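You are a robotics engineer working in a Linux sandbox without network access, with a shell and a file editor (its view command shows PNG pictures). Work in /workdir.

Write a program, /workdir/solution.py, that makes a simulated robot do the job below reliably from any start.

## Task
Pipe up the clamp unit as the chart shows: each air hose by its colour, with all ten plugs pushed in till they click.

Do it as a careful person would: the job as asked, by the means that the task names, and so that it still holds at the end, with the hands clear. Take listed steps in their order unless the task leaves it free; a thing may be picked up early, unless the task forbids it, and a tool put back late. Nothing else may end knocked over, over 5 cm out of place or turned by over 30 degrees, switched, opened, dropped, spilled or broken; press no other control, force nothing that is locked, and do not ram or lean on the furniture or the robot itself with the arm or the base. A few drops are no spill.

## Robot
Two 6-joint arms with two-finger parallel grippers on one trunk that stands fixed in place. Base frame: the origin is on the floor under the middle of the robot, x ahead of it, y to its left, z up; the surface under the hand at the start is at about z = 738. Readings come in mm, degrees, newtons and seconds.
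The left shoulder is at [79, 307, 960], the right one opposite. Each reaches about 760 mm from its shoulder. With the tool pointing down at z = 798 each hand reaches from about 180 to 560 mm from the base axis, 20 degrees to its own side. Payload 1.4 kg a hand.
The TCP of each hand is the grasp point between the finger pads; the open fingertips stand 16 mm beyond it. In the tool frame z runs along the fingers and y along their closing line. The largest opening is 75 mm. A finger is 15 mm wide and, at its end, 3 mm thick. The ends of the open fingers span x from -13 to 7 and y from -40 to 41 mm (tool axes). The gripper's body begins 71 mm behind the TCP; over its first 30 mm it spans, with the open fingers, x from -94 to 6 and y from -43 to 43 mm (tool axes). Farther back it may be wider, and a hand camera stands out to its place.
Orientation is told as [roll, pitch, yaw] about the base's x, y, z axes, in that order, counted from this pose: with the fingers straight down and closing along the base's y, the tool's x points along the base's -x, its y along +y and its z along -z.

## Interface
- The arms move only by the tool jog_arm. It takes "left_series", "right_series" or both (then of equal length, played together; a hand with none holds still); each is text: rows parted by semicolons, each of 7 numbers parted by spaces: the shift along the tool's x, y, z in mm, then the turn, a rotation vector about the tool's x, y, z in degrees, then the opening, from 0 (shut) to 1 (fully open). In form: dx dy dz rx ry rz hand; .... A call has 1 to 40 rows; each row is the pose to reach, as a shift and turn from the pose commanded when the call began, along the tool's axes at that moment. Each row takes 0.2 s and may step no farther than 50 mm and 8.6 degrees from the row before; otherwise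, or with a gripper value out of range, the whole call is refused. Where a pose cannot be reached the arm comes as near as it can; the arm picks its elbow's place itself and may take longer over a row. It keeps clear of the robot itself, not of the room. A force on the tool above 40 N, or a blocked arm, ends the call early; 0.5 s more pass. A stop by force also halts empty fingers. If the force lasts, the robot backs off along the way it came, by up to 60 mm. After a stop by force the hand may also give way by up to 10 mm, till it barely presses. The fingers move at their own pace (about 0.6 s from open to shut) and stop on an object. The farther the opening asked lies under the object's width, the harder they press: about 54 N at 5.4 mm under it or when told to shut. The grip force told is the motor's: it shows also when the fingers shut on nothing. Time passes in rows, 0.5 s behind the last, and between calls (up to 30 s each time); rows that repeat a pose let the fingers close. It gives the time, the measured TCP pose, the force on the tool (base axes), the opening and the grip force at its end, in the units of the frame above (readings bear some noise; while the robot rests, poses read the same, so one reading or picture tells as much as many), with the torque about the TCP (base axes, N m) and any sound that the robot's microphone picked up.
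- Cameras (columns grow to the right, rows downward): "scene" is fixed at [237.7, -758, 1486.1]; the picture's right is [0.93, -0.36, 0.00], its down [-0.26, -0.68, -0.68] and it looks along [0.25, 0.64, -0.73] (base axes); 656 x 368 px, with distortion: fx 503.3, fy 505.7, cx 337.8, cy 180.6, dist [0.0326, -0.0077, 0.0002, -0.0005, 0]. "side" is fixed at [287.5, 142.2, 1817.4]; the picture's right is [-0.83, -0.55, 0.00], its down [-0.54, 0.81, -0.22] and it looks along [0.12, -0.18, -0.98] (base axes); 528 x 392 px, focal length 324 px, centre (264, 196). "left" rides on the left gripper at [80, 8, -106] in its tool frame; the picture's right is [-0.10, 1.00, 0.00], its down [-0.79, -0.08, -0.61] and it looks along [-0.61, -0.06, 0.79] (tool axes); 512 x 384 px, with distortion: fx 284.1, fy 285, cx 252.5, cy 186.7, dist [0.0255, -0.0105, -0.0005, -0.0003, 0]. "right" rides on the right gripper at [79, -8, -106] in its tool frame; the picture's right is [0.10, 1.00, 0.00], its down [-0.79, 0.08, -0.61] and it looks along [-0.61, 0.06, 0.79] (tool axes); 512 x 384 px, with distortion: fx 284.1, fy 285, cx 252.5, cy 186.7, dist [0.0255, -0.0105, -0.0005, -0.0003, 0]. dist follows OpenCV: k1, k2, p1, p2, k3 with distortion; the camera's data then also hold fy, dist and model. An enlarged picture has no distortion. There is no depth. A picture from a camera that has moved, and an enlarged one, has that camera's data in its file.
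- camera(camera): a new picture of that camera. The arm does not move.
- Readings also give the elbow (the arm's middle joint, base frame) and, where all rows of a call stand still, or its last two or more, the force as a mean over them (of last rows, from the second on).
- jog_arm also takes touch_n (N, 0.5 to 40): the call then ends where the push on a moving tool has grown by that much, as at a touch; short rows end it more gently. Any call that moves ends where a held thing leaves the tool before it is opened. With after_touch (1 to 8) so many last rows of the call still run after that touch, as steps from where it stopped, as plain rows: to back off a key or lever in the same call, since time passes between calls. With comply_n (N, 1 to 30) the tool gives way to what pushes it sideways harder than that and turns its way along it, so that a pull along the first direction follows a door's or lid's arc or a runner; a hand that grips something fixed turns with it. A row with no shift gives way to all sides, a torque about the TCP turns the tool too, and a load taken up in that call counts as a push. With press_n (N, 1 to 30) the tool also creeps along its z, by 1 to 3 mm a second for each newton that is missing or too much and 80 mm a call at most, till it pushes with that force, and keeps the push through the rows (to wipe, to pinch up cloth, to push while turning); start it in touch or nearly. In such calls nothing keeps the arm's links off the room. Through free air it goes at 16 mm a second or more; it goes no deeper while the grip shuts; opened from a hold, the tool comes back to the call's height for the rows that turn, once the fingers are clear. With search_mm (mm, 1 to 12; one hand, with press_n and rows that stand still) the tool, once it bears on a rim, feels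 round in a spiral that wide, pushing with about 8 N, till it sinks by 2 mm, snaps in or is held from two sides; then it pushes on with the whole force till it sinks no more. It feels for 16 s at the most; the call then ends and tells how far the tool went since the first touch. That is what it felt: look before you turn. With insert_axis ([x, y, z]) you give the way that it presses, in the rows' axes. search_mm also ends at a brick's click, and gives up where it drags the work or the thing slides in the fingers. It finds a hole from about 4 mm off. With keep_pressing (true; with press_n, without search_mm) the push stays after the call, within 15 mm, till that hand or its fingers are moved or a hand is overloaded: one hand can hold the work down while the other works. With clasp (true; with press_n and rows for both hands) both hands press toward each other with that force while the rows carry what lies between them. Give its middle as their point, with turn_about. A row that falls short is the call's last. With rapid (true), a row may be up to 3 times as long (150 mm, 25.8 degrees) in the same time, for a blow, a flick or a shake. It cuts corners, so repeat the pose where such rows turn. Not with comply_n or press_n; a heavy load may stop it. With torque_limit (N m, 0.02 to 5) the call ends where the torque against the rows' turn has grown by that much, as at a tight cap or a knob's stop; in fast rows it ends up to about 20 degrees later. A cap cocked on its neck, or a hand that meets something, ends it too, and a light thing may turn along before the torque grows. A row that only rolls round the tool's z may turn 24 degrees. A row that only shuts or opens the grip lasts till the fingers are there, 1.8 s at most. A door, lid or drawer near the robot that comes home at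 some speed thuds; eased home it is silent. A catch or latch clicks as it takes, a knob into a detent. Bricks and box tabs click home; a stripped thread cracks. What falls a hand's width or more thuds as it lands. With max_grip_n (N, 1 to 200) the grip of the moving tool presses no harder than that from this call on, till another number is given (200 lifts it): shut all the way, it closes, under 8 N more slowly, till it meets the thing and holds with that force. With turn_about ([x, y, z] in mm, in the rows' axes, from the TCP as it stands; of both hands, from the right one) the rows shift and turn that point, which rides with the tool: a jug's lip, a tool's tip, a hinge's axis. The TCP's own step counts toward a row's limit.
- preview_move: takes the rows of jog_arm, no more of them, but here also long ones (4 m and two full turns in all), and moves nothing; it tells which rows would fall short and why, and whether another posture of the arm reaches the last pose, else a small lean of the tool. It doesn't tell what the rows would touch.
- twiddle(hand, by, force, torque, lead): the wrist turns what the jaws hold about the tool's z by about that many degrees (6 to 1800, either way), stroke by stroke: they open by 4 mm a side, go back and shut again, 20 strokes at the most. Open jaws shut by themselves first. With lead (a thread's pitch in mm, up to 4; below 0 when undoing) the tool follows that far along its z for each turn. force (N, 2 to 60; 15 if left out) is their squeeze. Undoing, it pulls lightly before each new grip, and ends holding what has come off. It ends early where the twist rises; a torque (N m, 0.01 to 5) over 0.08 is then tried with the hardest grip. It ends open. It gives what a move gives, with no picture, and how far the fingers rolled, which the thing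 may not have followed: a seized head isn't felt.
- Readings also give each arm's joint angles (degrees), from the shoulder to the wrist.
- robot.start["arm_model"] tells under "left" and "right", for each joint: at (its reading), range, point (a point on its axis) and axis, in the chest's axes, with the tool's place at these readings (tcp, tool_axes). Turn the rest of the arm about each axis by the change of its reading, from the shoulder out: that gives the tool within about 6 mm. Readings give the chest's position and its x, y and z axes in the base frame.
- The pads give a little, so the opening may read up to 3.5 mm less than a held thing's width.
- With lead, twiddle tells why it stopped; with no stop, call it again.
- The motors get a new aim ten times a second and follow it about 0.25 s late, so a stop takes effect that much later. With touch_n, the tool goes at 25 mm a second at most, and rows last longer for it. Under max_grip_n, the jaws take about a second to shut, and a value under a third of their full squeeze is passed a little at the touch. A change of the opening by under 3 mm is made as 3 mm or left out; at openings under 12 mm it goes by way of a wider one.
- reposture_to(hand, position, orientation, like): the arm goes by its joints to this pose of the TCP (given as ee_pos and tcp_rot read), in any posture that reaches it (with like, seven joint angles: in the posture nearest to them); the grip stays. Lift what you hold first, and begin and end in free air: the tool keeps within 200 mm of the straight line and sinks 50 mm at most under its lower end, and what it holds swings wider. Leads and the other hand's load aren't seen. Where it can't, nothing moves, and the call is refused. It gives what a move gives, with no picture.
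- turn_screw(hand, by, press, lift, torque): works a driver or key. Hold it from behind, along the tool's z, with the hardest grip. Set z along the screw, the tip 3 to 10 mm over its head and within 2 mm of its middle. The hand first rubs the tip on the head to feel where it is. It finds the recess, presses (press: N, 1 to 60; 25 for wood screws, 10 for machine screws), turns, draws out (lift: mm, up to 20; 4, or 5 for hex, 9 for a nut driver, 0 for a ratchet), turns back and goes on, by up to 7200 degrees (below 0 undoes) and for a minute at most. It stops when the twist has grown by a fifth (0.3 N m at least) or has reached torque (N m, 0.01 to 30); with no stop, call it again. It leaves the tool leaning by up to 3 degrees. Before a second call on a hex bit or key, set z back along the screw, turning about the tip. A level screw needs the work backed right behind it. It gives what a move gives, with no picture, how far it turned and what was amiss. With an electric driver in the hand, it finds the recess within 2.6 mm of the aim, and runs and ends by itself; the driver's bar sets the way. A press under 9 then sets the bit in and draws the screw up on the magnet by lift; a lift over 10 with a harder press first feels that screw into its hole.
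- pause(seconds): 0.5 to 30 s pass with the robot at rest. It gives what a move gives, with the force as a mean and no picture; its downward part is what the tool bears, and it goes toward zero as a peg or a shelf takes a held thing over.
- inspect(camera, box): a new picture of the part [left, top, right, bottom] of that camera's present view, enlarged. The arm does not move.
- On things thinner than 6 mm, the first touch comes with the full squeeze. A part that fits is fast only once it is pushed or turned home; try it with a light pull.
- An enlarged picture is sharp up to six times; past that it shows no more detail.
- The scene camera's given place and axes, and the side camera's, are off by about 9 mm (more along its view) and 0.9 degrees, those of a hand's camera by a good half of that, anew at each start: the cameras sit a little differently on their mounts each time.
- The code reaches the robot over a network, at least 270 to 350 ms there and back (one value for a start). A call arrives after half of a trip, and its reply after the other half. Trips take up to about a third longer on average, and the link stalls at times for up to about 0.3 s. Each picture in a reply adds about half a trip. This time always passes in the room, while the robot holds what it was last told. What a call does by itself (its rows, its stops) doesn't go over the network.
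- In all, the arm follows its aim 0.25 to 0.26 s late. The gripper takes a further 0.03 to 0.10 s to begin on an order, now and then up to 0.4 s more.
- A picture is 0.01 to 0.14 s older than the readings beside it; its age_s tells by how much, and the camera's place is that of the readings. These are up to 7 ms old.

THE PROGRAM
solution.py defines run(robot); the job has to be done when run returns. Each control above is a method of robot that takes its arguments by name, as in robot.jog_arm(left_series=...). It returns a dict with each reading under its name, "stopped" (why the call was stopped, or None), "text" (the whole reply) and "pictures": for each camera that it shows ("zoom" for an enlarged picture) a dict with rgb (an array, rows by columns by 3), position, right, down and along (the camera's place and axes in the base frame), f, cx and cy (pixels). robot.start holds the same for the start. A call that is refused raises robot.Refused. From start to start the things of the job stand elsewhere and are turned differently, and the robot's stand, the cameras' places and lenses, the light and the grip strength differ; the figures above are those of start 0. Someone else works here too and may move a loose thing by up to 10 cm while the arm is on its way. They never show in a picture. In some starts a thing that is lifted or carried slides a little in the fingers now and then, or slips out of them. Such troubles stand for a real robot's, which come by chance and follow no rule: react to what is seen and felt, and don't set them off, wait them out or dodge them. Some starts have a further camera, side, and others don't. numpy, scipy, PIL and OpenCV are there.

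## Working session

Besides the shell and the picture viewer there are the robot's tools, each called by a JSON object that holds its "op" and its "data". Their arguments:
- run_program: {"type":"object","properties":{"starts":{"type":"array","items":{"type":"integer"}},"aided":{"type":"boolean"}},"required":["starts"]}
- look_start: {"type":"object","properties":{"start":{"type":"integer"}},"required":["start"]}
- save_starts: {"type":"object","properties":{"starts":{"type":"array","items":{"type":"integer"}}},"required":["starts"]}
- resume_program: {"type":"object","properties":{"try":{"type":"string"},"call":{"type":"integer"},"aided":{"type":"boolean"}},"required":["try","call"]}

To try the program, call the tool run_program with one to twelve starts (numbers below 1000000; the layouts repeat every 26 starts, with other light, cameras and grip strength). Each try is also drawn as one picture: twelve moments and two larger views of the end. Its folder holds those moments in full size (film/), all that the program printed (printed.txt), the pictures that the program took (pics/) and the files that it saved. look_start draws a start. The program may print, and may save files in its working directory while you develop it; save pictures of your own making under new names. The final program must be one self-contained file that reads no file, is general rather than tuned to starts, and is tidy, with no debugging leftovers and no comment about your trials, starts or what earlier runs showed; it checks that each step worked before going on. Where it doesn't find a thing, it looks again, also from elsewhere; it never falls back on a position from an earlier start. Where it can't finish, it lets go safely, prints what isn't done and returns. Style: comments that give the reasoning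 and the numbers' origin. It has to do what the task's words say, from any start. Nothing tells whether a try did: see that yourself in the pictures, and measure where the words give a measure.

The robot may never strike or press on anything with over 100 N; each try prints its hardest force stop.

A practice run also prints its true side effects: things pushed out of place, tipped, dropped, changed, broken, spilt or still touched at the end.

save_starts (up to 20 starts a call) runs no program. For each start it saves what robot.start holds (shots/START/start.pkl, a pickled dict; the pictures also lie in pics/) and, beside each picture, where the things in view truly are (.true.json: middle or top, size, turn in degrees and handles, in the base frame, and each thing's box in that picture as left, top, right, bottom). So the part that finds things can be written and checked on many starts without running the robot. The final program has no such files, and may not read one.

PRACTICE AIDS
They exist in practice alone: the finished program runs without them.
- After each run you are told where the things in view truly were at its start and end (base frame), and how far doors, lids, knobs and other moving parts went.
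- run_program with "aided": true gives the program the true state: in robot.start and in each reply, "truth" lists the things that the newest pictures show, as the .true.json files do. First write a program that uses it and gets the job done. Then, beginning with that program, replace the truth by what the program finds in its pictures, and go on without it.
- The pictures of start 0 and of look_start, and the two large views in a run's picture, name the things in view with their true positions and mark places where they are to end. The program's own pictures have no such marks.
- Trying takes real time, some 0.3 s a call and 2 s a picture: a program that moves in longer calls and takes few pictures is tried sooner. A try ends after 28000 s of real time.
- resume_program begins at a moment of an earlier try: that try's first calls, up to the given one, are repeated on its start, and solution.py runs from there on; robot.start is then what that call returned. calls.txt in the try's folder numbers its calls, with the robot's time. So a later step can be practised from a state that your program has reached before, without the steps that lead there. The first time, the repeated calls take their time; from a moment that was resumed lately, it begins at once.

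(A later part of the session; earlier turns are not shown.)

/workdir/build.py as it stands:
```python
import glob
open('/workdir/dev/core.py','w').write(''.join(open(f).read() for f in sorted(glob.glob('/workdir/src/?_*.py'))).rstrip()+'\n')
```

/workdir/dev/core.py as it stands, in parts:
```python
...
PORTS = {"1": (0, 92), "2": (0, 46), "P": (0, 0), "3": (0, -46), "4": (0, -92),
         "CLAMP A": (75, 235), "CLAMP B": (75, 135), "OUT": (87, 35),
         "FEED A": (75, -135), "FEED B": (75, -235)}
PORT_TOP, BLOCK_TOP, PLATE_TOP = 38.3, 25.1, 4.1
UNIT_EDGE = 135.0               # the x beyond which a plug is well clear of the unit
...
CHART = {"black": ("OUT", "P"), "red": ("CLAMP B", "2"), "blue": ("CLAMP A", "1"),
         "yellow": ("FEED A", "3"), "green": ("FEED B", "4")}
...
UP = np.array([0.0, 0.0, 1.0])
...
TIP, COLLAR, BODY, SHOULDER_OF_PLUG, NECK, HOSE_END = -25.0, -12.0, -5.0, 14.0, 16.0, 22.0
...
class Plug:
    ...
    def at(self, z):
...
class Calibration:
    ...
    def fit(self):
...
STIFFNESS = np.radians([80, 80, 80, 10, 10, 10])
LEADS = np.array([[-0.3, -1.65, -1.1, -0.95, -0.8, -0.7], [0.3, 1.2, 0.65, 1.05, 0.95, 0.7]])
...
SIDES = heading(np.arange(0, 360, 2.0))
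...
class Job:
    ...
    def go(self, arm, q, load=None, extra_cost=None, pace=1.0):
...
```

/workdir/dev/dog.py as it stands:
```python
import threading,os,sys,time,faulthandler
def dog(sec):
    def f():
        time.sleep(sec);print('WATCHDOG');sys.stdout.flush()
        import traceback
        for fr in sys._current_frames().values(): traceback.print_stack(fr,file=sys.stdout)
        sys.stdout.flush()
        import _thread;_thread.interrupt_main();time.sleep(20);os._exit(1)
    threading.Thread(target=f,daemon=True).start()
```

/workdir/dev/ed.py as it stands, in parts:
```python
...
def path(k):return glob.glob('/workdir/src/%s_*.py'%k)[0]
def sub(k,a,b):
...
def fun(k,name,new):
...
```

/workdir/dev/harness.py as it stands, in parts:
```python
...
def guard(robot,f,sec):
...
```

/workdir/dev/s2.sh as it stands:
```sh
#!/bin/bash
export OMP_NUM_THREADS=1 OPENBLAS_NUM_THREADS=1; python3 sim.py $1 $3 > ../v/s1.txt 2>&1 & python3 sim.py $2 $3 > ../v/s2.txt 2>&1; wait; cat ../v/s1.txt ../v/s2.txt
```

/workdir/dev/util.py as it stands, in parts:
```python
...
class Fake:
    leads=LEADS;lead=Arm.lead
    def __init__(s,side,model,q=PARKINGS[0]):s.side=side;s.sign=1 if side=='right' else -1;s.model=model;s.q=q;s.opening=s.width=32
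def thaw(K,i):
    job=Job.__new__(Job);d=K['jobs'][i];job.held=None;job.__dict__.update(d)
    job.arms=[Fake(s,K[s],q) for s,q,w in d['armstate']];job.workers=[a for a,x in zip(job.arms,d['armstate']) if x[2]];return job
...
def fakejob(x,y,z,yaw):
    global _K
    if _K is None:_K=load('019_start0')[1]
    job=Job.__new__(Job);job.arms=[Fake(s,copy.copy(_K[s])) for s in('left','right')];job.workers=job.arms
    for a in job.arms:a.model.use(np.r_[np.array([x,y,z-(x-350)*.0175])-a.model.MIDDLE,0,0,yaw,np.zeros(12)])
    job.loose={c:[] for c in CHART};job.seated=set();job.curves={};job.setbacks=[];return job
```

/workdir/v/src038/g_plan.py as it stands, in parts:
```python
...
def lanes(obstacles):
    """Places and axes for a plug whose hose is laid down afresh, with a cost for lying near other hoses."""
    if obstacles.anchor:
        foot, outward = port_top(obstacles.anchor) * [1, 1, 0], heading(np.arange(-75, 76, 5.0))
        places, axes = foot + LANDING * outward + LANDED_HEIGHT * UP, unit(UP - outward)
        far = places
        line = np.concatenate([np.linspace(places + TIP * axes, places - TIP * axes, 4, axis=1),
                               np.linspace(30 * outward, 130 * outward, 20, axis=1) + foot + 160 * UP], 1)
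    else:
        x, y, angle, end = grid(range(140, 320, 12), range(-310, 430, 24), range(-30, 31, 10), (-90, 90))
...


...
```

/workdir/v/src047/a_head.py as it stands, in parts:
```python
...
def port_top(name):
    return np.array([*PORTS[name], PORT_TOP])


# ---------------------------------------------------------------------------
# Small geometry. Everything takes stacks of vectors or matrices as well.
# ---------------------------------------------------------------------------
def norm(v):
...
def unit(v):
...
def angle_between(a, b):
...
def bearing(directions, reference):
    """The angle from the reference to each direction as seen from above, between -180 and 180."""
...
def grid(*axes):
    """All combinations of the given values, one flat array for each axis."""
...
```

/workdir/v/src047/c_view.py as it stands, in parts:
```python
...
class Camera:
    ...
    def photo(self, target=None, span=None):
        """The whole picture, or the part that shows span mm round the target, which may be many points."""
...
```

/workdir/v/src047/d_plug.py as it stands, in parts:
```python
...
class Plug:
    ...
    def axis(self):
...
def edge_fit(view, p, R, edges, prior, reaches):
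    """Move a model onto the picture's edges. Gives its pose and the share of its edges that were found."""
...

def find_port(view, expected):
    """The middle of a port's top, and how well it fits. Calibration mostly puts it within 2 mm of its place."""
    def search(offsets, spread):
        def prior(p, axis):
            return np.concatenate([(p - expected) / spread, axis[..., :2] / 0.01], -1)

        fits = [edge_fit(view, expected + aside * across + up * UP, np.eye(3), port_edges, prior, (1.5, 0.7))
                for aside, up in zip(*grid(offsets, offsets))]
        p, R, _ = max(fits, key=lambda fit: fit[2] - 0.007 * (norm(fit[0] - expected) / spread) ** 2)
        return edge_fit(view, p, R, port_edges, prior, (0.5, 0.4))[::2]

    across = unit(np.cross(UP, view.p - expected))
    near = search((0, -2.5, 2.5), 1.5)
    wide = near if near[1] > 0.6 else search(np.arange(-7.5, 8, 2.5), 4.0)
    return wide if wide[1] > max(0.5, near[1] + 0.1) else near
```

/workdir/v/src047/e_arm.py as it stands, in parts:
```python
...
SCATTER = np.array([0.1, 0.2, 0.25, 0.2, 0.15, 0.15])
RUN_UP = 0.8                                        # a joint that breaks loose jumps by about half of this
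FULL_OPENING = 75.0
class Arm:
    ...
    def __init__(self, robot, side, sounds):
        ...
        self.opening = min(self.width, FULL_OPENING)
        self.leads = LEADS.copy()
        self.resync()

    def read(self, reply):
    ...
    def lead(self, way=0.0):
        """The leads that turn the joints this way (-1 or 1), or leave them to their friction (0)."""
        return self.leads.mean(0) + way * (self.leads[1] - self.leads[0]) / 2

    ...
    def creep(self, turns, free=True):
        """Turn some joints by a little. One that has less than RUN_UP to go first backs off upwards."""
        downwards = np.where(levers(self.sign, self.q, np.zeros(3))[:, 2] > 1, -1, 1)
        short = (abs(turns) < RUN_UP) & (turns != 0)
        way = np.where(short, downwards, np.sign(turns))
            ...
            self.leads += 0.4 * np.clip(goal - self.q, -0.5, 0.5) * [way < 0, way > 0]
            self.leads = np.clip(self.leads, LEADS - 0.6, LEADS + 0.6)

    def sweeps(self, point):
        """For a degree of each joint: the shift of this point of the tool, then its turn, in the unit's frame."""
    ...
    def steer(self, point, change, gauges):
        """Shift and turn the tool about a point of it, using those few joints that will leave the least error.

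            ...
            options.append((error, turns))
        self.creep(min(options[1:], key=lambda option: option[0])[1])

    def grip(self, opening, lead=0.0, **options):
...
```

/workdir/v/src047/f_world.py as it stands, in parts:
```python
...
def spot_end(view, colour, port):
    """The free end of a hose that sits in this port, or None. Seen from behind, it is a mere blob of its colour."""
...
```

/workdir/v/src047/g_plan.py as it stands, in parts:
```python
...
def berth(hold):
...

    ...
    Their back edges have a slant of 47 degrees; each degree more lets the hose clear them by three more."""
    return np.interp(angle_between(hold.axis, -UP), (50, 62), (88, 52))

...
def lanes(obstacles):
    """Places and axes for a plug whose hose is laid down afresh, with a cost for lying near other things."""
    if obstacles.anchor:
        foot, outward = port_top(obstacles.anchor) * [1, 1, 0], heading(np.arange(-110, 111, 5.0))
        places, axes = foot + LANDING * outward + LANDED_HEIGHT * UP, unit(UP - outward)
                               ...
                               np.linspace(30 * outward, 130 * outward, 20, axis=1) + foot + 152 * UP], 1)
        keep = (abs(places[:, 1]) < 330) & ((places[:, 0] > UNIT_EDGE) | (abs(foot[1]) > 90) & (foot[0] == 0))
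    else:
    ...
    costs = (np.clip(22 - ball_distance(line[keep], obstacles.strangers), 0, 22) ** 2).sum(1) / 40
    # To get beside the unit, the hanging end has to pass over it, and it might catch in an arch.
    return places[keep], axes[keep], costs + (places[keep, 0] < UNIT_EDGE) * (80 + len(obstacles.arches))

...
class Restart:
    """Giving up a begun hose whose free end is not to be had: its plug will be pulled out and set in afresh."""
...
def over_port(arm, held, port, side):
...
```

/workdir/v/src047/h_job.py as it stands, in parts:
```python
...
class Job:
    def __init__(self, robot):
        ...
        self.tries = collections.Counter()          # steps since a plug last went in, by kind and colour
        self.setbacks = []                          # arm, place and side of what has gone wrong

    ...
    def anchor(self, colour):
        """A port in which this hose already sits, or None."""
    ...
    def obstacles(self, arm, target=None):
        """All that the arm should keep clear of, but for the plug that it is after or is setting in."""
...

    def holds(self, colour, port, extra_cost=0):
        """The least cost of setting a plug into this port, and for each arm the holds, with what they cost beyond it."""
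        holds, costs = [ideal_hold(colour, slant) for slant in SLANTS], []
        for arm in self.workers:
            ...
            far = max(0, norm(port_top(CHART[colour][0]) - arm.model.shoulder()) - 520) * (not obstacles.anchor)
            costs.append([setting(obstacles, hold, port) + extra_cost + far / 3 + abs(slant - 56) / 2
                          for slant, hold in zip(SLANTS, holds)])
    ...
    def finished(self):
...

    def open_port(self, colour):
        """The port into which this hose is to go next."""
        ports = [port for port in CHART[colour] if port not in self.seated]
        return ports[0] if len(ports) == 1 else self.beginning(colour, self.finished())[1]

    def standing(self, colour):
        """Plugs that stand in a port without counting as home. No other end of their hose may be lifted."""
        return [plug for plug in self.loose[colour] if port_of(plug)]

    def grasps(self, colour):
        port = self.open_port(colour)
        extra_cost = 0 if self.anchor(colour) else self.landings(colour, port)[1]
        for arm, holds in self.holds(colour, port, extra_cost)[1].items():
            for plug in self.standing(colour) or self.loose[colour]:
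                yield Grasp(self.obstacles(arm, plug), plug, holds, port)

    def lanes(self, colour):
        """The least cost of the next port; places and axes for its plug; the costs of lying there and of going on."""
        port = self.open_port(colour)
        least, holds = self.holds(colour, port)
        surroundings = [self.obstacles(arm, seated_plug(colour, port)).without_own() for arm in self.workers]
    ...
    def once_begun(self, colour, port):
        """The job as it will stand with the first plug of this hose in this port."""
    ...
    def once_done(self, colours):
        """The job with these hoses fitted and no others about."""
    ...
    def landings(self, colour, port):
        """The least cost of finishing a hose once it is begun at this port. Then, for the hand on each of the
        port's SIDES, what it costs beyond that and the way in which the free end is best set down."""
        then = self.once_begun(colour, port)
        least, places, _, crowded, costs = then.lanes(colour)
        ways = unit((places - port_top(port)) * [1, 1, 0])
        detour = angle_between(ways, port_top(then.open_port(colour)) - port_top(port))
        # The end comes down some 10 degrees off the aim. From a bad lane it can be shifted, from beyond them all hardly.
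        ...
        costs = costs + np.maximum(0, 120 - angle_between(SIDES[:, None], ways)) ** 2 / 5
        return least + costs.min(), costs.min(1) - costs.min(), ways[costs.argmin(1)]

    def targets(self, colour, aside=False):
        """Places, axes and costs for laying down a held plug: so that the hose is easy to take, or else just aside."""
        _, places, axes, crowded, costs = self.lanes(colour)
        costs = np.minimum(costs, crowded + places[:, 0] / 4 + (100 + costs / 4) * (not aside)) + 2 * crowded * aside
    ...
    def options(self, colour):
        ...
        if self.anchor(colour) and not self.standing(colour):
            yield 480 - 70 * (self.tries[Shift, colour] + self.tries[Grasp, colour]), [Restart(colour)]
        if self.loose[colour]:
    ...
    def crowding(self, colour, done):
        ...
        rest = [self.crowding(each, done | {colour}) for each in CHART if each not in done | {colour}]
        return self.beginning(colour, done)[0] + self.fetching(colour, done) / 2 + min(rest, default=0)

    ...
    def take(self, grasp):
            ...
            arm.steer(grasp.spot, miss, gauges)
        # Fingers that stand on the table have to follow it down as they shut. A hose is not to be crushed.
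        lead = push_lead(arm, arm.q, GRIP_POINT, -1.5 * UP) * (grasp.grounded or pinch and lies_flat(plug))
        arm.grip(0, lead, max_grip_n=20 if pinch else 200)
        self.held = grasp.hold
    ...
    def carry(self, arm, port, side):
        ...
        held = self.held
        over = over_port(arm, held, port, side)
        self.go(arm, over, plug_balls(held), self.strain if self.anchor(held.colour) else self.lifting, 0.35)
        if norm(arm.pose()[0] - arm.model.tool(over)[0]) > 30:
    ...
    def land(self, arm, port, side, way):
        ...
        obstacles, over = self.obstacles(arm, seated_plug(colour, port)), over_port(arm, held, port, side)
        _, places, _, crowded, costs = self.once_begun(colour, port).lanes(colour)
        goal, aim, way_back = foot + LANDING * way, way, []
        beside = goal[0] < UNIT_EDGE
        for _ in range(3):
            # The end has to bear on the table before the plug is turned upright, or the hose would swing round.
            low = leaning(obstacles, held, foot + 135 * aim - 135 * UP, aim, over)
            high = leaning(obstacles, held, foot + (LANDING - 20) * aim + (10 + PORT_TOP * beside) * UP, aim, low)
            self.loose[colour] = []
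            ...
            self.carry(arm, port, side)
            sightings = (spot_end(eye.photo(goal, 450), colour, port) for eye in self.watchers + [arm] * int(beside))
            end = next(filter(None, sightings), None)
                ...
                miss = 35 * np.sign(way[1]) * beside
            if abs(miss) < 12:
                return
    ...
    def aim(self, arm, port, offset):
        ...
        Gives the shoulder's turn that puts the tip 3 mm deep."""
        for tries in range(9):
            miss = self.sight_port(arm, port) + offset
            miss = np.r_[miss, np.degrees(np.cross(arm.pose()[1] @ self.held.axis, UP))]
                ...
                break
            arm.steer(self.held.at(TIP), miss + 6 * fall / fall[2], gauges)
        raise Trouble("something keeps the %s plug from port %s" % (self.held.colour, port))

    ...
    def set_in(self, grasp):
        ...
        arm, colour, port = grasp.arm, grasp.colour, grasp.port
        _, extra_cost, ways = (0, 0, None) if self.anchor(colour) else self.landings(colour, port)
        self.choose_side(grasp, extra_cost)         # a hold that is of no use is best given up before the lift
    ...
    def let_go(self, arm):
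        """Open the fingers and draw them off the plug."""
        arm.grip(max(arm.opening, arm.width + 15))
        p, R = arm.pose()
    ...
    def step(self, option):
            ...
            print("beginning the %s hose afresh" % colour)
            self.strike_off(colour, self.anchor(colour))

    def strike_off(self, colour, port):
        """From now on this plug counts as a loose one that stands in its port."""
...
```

```bash
cd /workdir/dev; cat > e.py <<'E'
from ed import *
fun('d','find_port','''
def find_port(view, expected):
    """The middle of a port's top, and how well it fits.

    Calibration mostly puts it within 2 mm of its place, but the play of an outstretched arm can add 12."""
    def search(asides, ups, spread):
        def prior(p, axis):
            return np.concatenate([(p - expected) / spread, axis[..., :2] / 0.01], -1)

        fits = [edge_fit(view, expected + aside * across + up * UP, np.eye(3), port_edges, prior, (1.5, 0.7))
                for aside, up in zip(*grid(asides, ups))]
        p, R, _ = max(fits, key=lambda fit: fit[2] - 0.007 * (norm(fit[0] - expected) / spread) ** 2)
        return edge_fit(view, p, R, port_edges, prior, (0.5, 0.4))[::2]

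    across, offsets = unit(np.cross(UP, view.p - expected)), np.arange(-15, 16, 2.5)
    near = search(offsets[5:-5], offsets[5:-5], 1.5)
    wide = near if near[1] > 0.6 else search(offsets, offsets[4:-4], 6.0)
    return wide if wide[1] > max(0.53, near[1] + 0.13) else near
''')
# steady loads
sub('e','''        self.leads = LEADS.copy()
''','''        self.leads = LEADS.copy()
        self.load = np.zeros(6)                     # further leads, against the pull of a hose in hand
''')
sub('e','return self.leads.mean(0) + way *','return self.load + self.leads.mean(0) + way *')
sub('e','''first backs off upwards."""''','''first backs off upwards.

        Gives what each joint has fallen short by."""''')
sub('e','''LEADS - 0.6, LEADS + 0.6)
''','''LEADS - 0.6, LEADS + 0.6)
        return goal - self.q
''')
sub('e','        self.creep(min(options','        return self.creep(min(options')
sub('h','''        for tries in range(9):
            miss = self.sight_port''','''        last = np.zeros(5)
        for tries in range(9):
            miss = self.sight_port''')
sub('h','''            arm.steer(self.held.at(TIP), miss + 6 * fall / fall[2], gauges)
''','''            change = miss + 6 * fall / fall[2]
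            overshot = gauges @ change @ last < -0.4 * last @ last      # a joint has swung through its play
            short = arm.steer(self.held.at(TIP), change * (0.6 if overshot else 1), gauges)
            arm.load = np.clip(arm.load + short - np.clip(short, -0.5, 0.5), -1 / STIFFNESS ** 0.5 * 2, 2 / STIFFNESS ** 0.5)
            last = gauges @ change
'''.replace("-1 / STIFFNESS ** 0.5 * 2, 2 / STIFFNESS ** 0.5","-MOST_LOAD, MOST_LOAD"))
sub('e','''RUN_UP = 0.8 ''','''MOST_LOAD = np.array([1.5, 1.5, 2, 5, 5, 3])        # the leads that hold out against some 5 N at the fingertips
RUN_UP = 0.8 ''')
sub('h','''        arm.grip(max(arm.opening, arm.width + 15))''','''        arm.load = np.zeros(6)
        arm.grip(max(arm.opening, arm.width + 15))''')
sub('h','''        over = over_port(arm, held, port, side)
        self.go(arm, over''','''        over, arm.load = over_port(arm, held, port, side), np.zeros(6)
        self.go(arm, over''')
sub('g','(50, 62), (88, 52)','(50, 62), (88, 58)')
sub('h','max_grip_n=20 if pinch else 200','max_grip_n=200 if grasp.port else 20')
sub('h','A hose is not to be crushed.','Only a push needs the full grip.')
# no side lanes
sub('g','np.arange(-110, 111, 5.0)','np.arange(-75, 76, 5.0)')
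sub('g','((places[:, 0] > UNIT_EDGE) | (abs(foot[1]) > 90) & (foot[0] == 0))','(places[:, 0] > UNIT_EDGE)')
sub('g','''    # To get beside the unit, the hanging end has to pass over it, and it might catch in an arch.
    return places[keep], axes[keep], costs + (places[keep, 0] < UNIT_EDGE) * (80 + len(obstacles.arches))''','''    return places[keep], axes[keep], costs''')
sub('h','''        beside = goal[0] < UNIT_EDGE
''','')
sub('h','(10 + PORT_TOP * beside) * UP','10 * UP')
s=open(path('h')).read();a=s.index("            sightings = (spot_end(eye.photo(goal");b=s.index("            if abs(miss) < 12:")
s=s[:a]+'''            end = next(filter(None, (spot_end(eye.photo(goal, 450), colour, port) for eye in self.watchers)), None)
            if end is None:
                return
            got, wanted = ((costs - crowded)[norm(places - place).argmin()] for place in (end.p, goal))
            astray = angle_between((places - foot) * [1, 1, 0], (end.p - foot) * [1, 1, 0]).min() > 8
            miss = bearing(end.p - foot, way) * (astray or got > wanted + 400)
'''+s[b:];open(path('h'),'w').write(s)
# relay
fun('h','open_port','''
    def open_port(self, colour):
        """The port into which this hose is to go next.

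        If the arm that should begin it reaches no lying hose, the other arm hands it over in the manifold's port."""
        ports = [port for port in CHART[colour] if port not in self.seated]
        if len(ports) == 1:
            return ports[0]
        port = self.best_beginning(colour, self.finished())[1]
        return port if port == ports[1] or self.standing(colour) or self.served(colour, port) else ports[1]

    @functools.cache
    def served(self, colour, port):
        """Whether there is a place on the table from which an arm can bring a plug to this port."""
        return self.once_done(()).lanes(colour, port)[-1].min() < 400
''')
sub('h','''    def lanes(self, colour):
        """The least cost of the next port; places and axes for its plug; the costs of lying there and of going on."""
        port = self.open_port(colour)
''','''    def lanes(self, colour, port):
        """The least cost of this port; places and axes for its plug; the costs of lying there and of going on."""
''')
sub('h','''        then = self.once_begun(colour, port)
        least, places, _, crowded, costs = then.lanes(colour)
''','''        least, places, _, crowded, costs = self.once_begun(colour, port).lanes(colour, other_port(colour, port))
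''')
sub('h','port_top(then.open_port(colour))','port_top(other_port(colour, port))')
sub('h','_, places, axes, crowded, costs = self.lanes(colour)','_, places, axes, crowded, costs = self.lanes(colour, self.open_port(colour))')
sub('h','self.once_begun(colour, port).lanes(colour)\n','self.once_begun(colour, port).lanes(colour, other_port(colour, port))\n')
sub('a','''    return np.array([*PORTS[name], PORT_TOP])
''','''    return np.array([*PORTS[name], PORT_TOP])


def other_port(colour, port):
    return CHART[colour][port == CHART[colour][0]]
''')
fun('h','beginning','''
    def beginning(self, colour, port, done):
        """The least cost of fitting this hose next after those that are done, beginning at this port."""
        then = self.once_done(done)
        later, extra_cost, _ = then.landings(colour, port)
        return then.holds(colour, port, extra_cost)[0] + later

    def best_beginning(self, colour, done):
        """Its cost and port. That is the manifold's if possible, for from there the free end rests within easy reach."""
        options = []
        for port in CHART[colour][::-1]:
            options.append((self.beginning(colour, port, done) + 100 * len(options) + 150 * self.restarts[port], port))
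            if options[0][0] < 200:
                break
        return min(options)
''')
sub('h','return self.beginning(colour, done)[0] +','return self.best_beginning(colour, done)[0] +')
sub('h','''            yield 480 - 70 * (self.tries[Shift, colour] + self.tries[Grasp, colour]), [Restart(colour)]''',
'''            handed_over = self.anchor(colour) != self.best_beginning(colour, self.finished())[1]
            yield 480 - 70 * (self.tries[Shift, colour] + self.tries[Grasp, colour] + 4 * handed_over), [Restart(colour)]''')
sub('h','''        self.setbacks = []   ''','''        self.restarts = collections.Counter()       # by the port at which the hose had been begun
        self.setbacks = []   ''')
sub('h','''            self.strike_off(colour, self.anchor(colour))''','''            self.restarts[self.anchor(colour)] += 1
            self.strike_off(colour, self.anchor(colour))''')
E
python3 e.py; cd ..; python3 build.py; cd dev; sed -i 's/leads=LEADS;lead=Arm.lead/leads=LEADS;lead=Arm.lead;load=0/; s/job.held=None;job.__dict__.update(d)/job.held=None;job.restarts=collections.Counter();job.__dict__.update(d)/; s/job.curves={};job.setbacks=\[\];return job/job.curves={};job.setbacks=[];job.restarts=collections.Counter();return job/' util.py; timeout 570 ./s2.sh 46511,44505 46537,45574
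```

```text
46511 n=10 [639 620 519 603 517] 83+112s | blu Shift:l 10 | blu>1:l 5 s156 @24 | blu>CA:l 5 s54 | gre Rake:l 36 | gre Shift:l 74 | gre>4:l 56 s166 @-51 | gre Restart: 0 | gre>FB:r 71 s-158 @50 | gre>4:l 70 s166 | yel>3:l 45 s176 @13 | yel>FA:l 31 s70 !phi120/d194 | bla Shift:l 21 | bla>P:l 4 s170 @32 | bla>OT:l 6 s44 | red Shift:l 13 | red>2:l 4 s170 @13 | red>CB:l 4 s42
44505 n=10 [645 538 504 503 695] 84+126s | blu>1:l 29 s154 @6 | blu>CA:l 4 s28 | yel Shift:l 91 | yel>FA:r 57 s-142 @57 | yel>3:r 5 s102 | gre Shift:l 96 | gre>FB:r 57 s-160 @40 | gre>4:r 8 s-164 | red Rake:l 41 | red Shift:r 127 | red>2:l 5 s164 @17 | red>CB:l 3 s22 | bla Shift:r 60 | bla>P:l 32 s152 @42 | bla>OT:l 3 s40
46537 n=10 [679 630 525 601 524] 84+113s | blu Shift:l 10 | blu>1:l 5 s156 @29 | blu>CA:l 4 s54 | gre Rake:l 36 | gre Shift:l 74 | gre>4:l 56 s166 @-9 | gre Restart: 0 | gre>FB:r 69 s-158 @45 | gre Shift:l 41 @68 | gre>4:r 10 s110 | yel>3:l 44 s176 @24 | yel>FA:l 24 s70 !phi120/d199 | bla Shift:l 21 | bla>P:l 4 s170 @24 | bla>OT:l 3 s44 | red Shift:l 13 | red>2:l 4 s170 @25 | red>CB:l 4 s42
45574 n=10 [493 489 465 465 706] 80+157s | blu>1:l 14 s154 @22 | blu>CA:l 4 s52 | yel Shift:l 14 | yel>3:l 11 s174 @-2 | yel>FA:l 34 s60 | red Shift:l 7 | red>2:l 4 s170 @46 | red>CB:l 3 s38 | bla Shift:l 8 | bla>P:l 4 s170 @10 | bla>OT:l 4 s36 | gre Shift:l 102 | gre>4:l 44 s166 @-8 | gre Restart: 0 | gre>FB:r 137 (aim10 miss[-62  10 -18] lean1/17) (aim10 miss[-145   44 -145] lean51/28) s130 @25 | gre Shift:l 105 @66 | gre>4:l 15 s166
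```

```bash
cd /workdir/dev; ls ../runs | grep -E "start(8|320|554|112|580)$" | tr '\n' ' '; timeout 570 ./s2.sh 44008,37112 44320,44554
```

```text
030_start8 032_start8 035_start8 037_start112 037_start320 037_start8 038_start320 038_start8 044_start320 044_start554 044_start8 44008 n=10 [1780 1619 1684 1716 1319] 65+91s | gre Shift:r 7 | gre Shift:r 7 | gre>FB:r 166 s-128 @38 | gre>4:l 111 s48 | yel>FA:r 56 s116 @-21 | yel Restart: 0 | yel>3:l 176 <no room for the left arm t> | yel>3:l 7 s80 @-5 | yel>FA:l 40 s66 !phi116/d191 | bla Shift:r 27 | bla>P:l 16 s82 @-49 | bla Shift:r 14 @-25 | bla>OT:l 11 s48 | red Shift:r 27 | red>2:l 6 s86 @-39 | red>CB:l 11 s52 | blu>1:l 4 s92 @-32 | blu>CA:l 12 s66
37112 n=10 [1712 1759 1653 2795 1337] 70+83s | gre Shift:r 7 | gre Shift:r 7 | gre>FB:r 150 s-128 @68 | gre>4:l 151 s48 | yel>FA:r 55 s116 @6 | yel Shift:l 56 @54 | yel>3:l 4 s40 | bla Shift:r 29 | bla>P:l 17 s80 @-29 | bla>OT:l 11 s48 | red Shift:r 31 | red>2:l 3 s88 @-34 | red>CB:l 13 s50 | blu>1:l 4 s94 @-2 | blu>CA:l 7 s64
44320 n=10 [1501 1341 1316 1057 1109] 65+71s | yel>FA:r 60 s-110 @51 | yel>3:l 5 s42 | gre>FB:r 128 s-128 @71 | gre>4:l 4 s78 | bla Shift:r 23 | bla>P:l 9 s84 @-34 | bla>OT:l 12 s48 | red Shift:r 22 | red>2:l 2 s90 @-59 | red Shift:r 23 @12 | red>CB:l 5 s52 | blu>1:l 4 s94 @11 | blu>CA:l 7 s66
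44554 n=10 [1520 1584 1579 1381 1307] 71+94s | gre Shift:r 7 | gre Shift:r 7 | gre>FB:r 153 s-128 @44 | gre>4:l 29 s46 | yel Shift:l 20 | yel>FA:l 131 (aim-40 miss[-66  94 -48] lean-59/16) s74 @-63 | yel Shift:r 19 @38 | yel>3:l 7 s40 | bla Shift:r 28 | bla>P:l 13 s82 @-40 | bla>OT:l 16 s48 | red Shift:r 28 | red>2:l 2 s90 @-6 | red>CB:l 7 s52 | blu>1:l 4 s94 @-13 | blu>CA:l 7 s66
```

```bash
cd /workdir/dev; cat > e.py <<'E'
from ed import *
sub('h','''    def holds(self, colour, port, extra_cost=0):
        """The least cost of setting a plug into this port, and for each arm the holds, with what they cost beyond it."""
''','''    def holds(self, colour, port):
        """The least cost of setting a plug into this port, and for each arm the holds, with what they cost beyond it."""
        later = 0 if self.anchor(colour) else self.landings(colour, port)[0]
''')
sub('h','port) + extra_cost + far / 3','port) + later + far / 3')
sub('h','''        extra_cost = 0 if self.anchor(colour) else self.landings(colour, port)[1]
        for arm, holds in self.holds(colour, port, extra_cost)[1].items():''','''        for arm, holds in self.holds(colour, port)[1].items():''')
sub('h','''        """The least cost of finishing a hose once it is begun at this port. Then, for the hand on each of the
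        port's SIDES, what it costs beyond that and the way in which the free end is best set down."""''',
'''        """For a hose begun from each of this port's SIDES: the cost of finishing it, and the best way for its free end."""''')
sub('h','return least + costs.min(), costs.min(1) - costs.min(), ways[costs.argmin(1)]','return least + costs.min(1), ways[costs.argmin(1)]')
sub('h','''        then = self.once_done(done)
        later, extra_cost, _ = then.landings(colour, port)
        return then.holds(colour, port, extra_cost)[0] + later''','''        return self.once_done(done).holds(colour, port)[0]''')
sub('h','_, extra_cost, ways = (0, 0, None) if','extra_cost, ways = (0, None) if')
E
python3 e.py; cd ..; python3 build.py; cd dev; timeout 570 ./s2.sh 44008,46511 44320,44554; cat > ../solution.py <<'E'
import sys;sys.path.insert(0,'/workdir/dev')
import harness,core
def run(robot):harness.guard(robot,lambda r,k:core.run(r),4300)
E
```

```text
44008 n=10 [1780 1619 1684 1716 1319] 77+85s | gre>FB:r 141 s-128 @23 | gre Shift:r 338 @59 | gre>4:l 17 s48 | yel>FA:r 56 s116 @25 | yel>3:l 9 s40 | bla Shift:r 32 | bla>P:l 16 s82 @-49 | bla Shift:r 14 @-25 | bla>OT:l 11 s48 | red Shift:r 29 | red>2:l 6 s86 @-39 | red>CB:l 11 s52 | blu>1:l 4 s92 @-32 | blu>CA:l 12 s66
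46511 n=10 [639 620 519 603 517] 95+131s | blu Shift:l 10 | blu>1:l 5 s156 @24 | blu>CA:l 5 s54 | gre Rake:l 36 | gre Shift:l 74 | gre>4:l 56 s166 @-51 | gre Restart: 0 | gre>FB:r 71 s-158 @50 | gre>4:l 70 s166 | yel>3:l 45 s176 @13 | yel>FA:l 31 s70 !phi120/d194 | bla Shift:l 21 | bla>P:l 4 s170 @32 | bla>OT:l 6 s44 | red Shift:l 13 | red>2:l 4 s170 @13 | red>CB:l 4 s42
44320 n=10 [1501 1341 1316 1057 1109] 74+77s | yel>FA:r 60 s-110 @51 | yel>3:l 5 s42 | gre>FB:r 128 s-128 @71 | gre>4:l 4 s78 | bla Shift:r 22 | bla>P:l 9 s84 @-34 | bla>OT:l 12 s48 | red Shift:r 23 | red>2:l 2 s90 @-59 | red Shift:r 23 @12 | red>CB:l 5 s52 | blu>1:l 4 s94 @11 | blu>CA:l 7 s66
44554 n=10 [1520 1584 1579 1381 1307] 73+104s | gre>FB:r 139 s-128 @34 | gre>4:l 130 s46 | yel>FA:r 117 s122 @-13 | yel Restart: 0 | yel>3:l 175 <no room for the left arm t> | yel>3:l 6 s70 @-49 | yel Shift:r 289 @-43 | yel Shift:r 37 @58 | yel>FA:l 22 s68 !phi118/d192 | bla Shift:r 31 | bla>P:l 13 s82 @-28 | bla>OT:l 11 s48 | red Shift:r 28 | red>2:l 3 s90 @-42 | red>CB:l 12 s52 | blu>1:l 4 s94 @10 | blu>CA:l 7 s66
```

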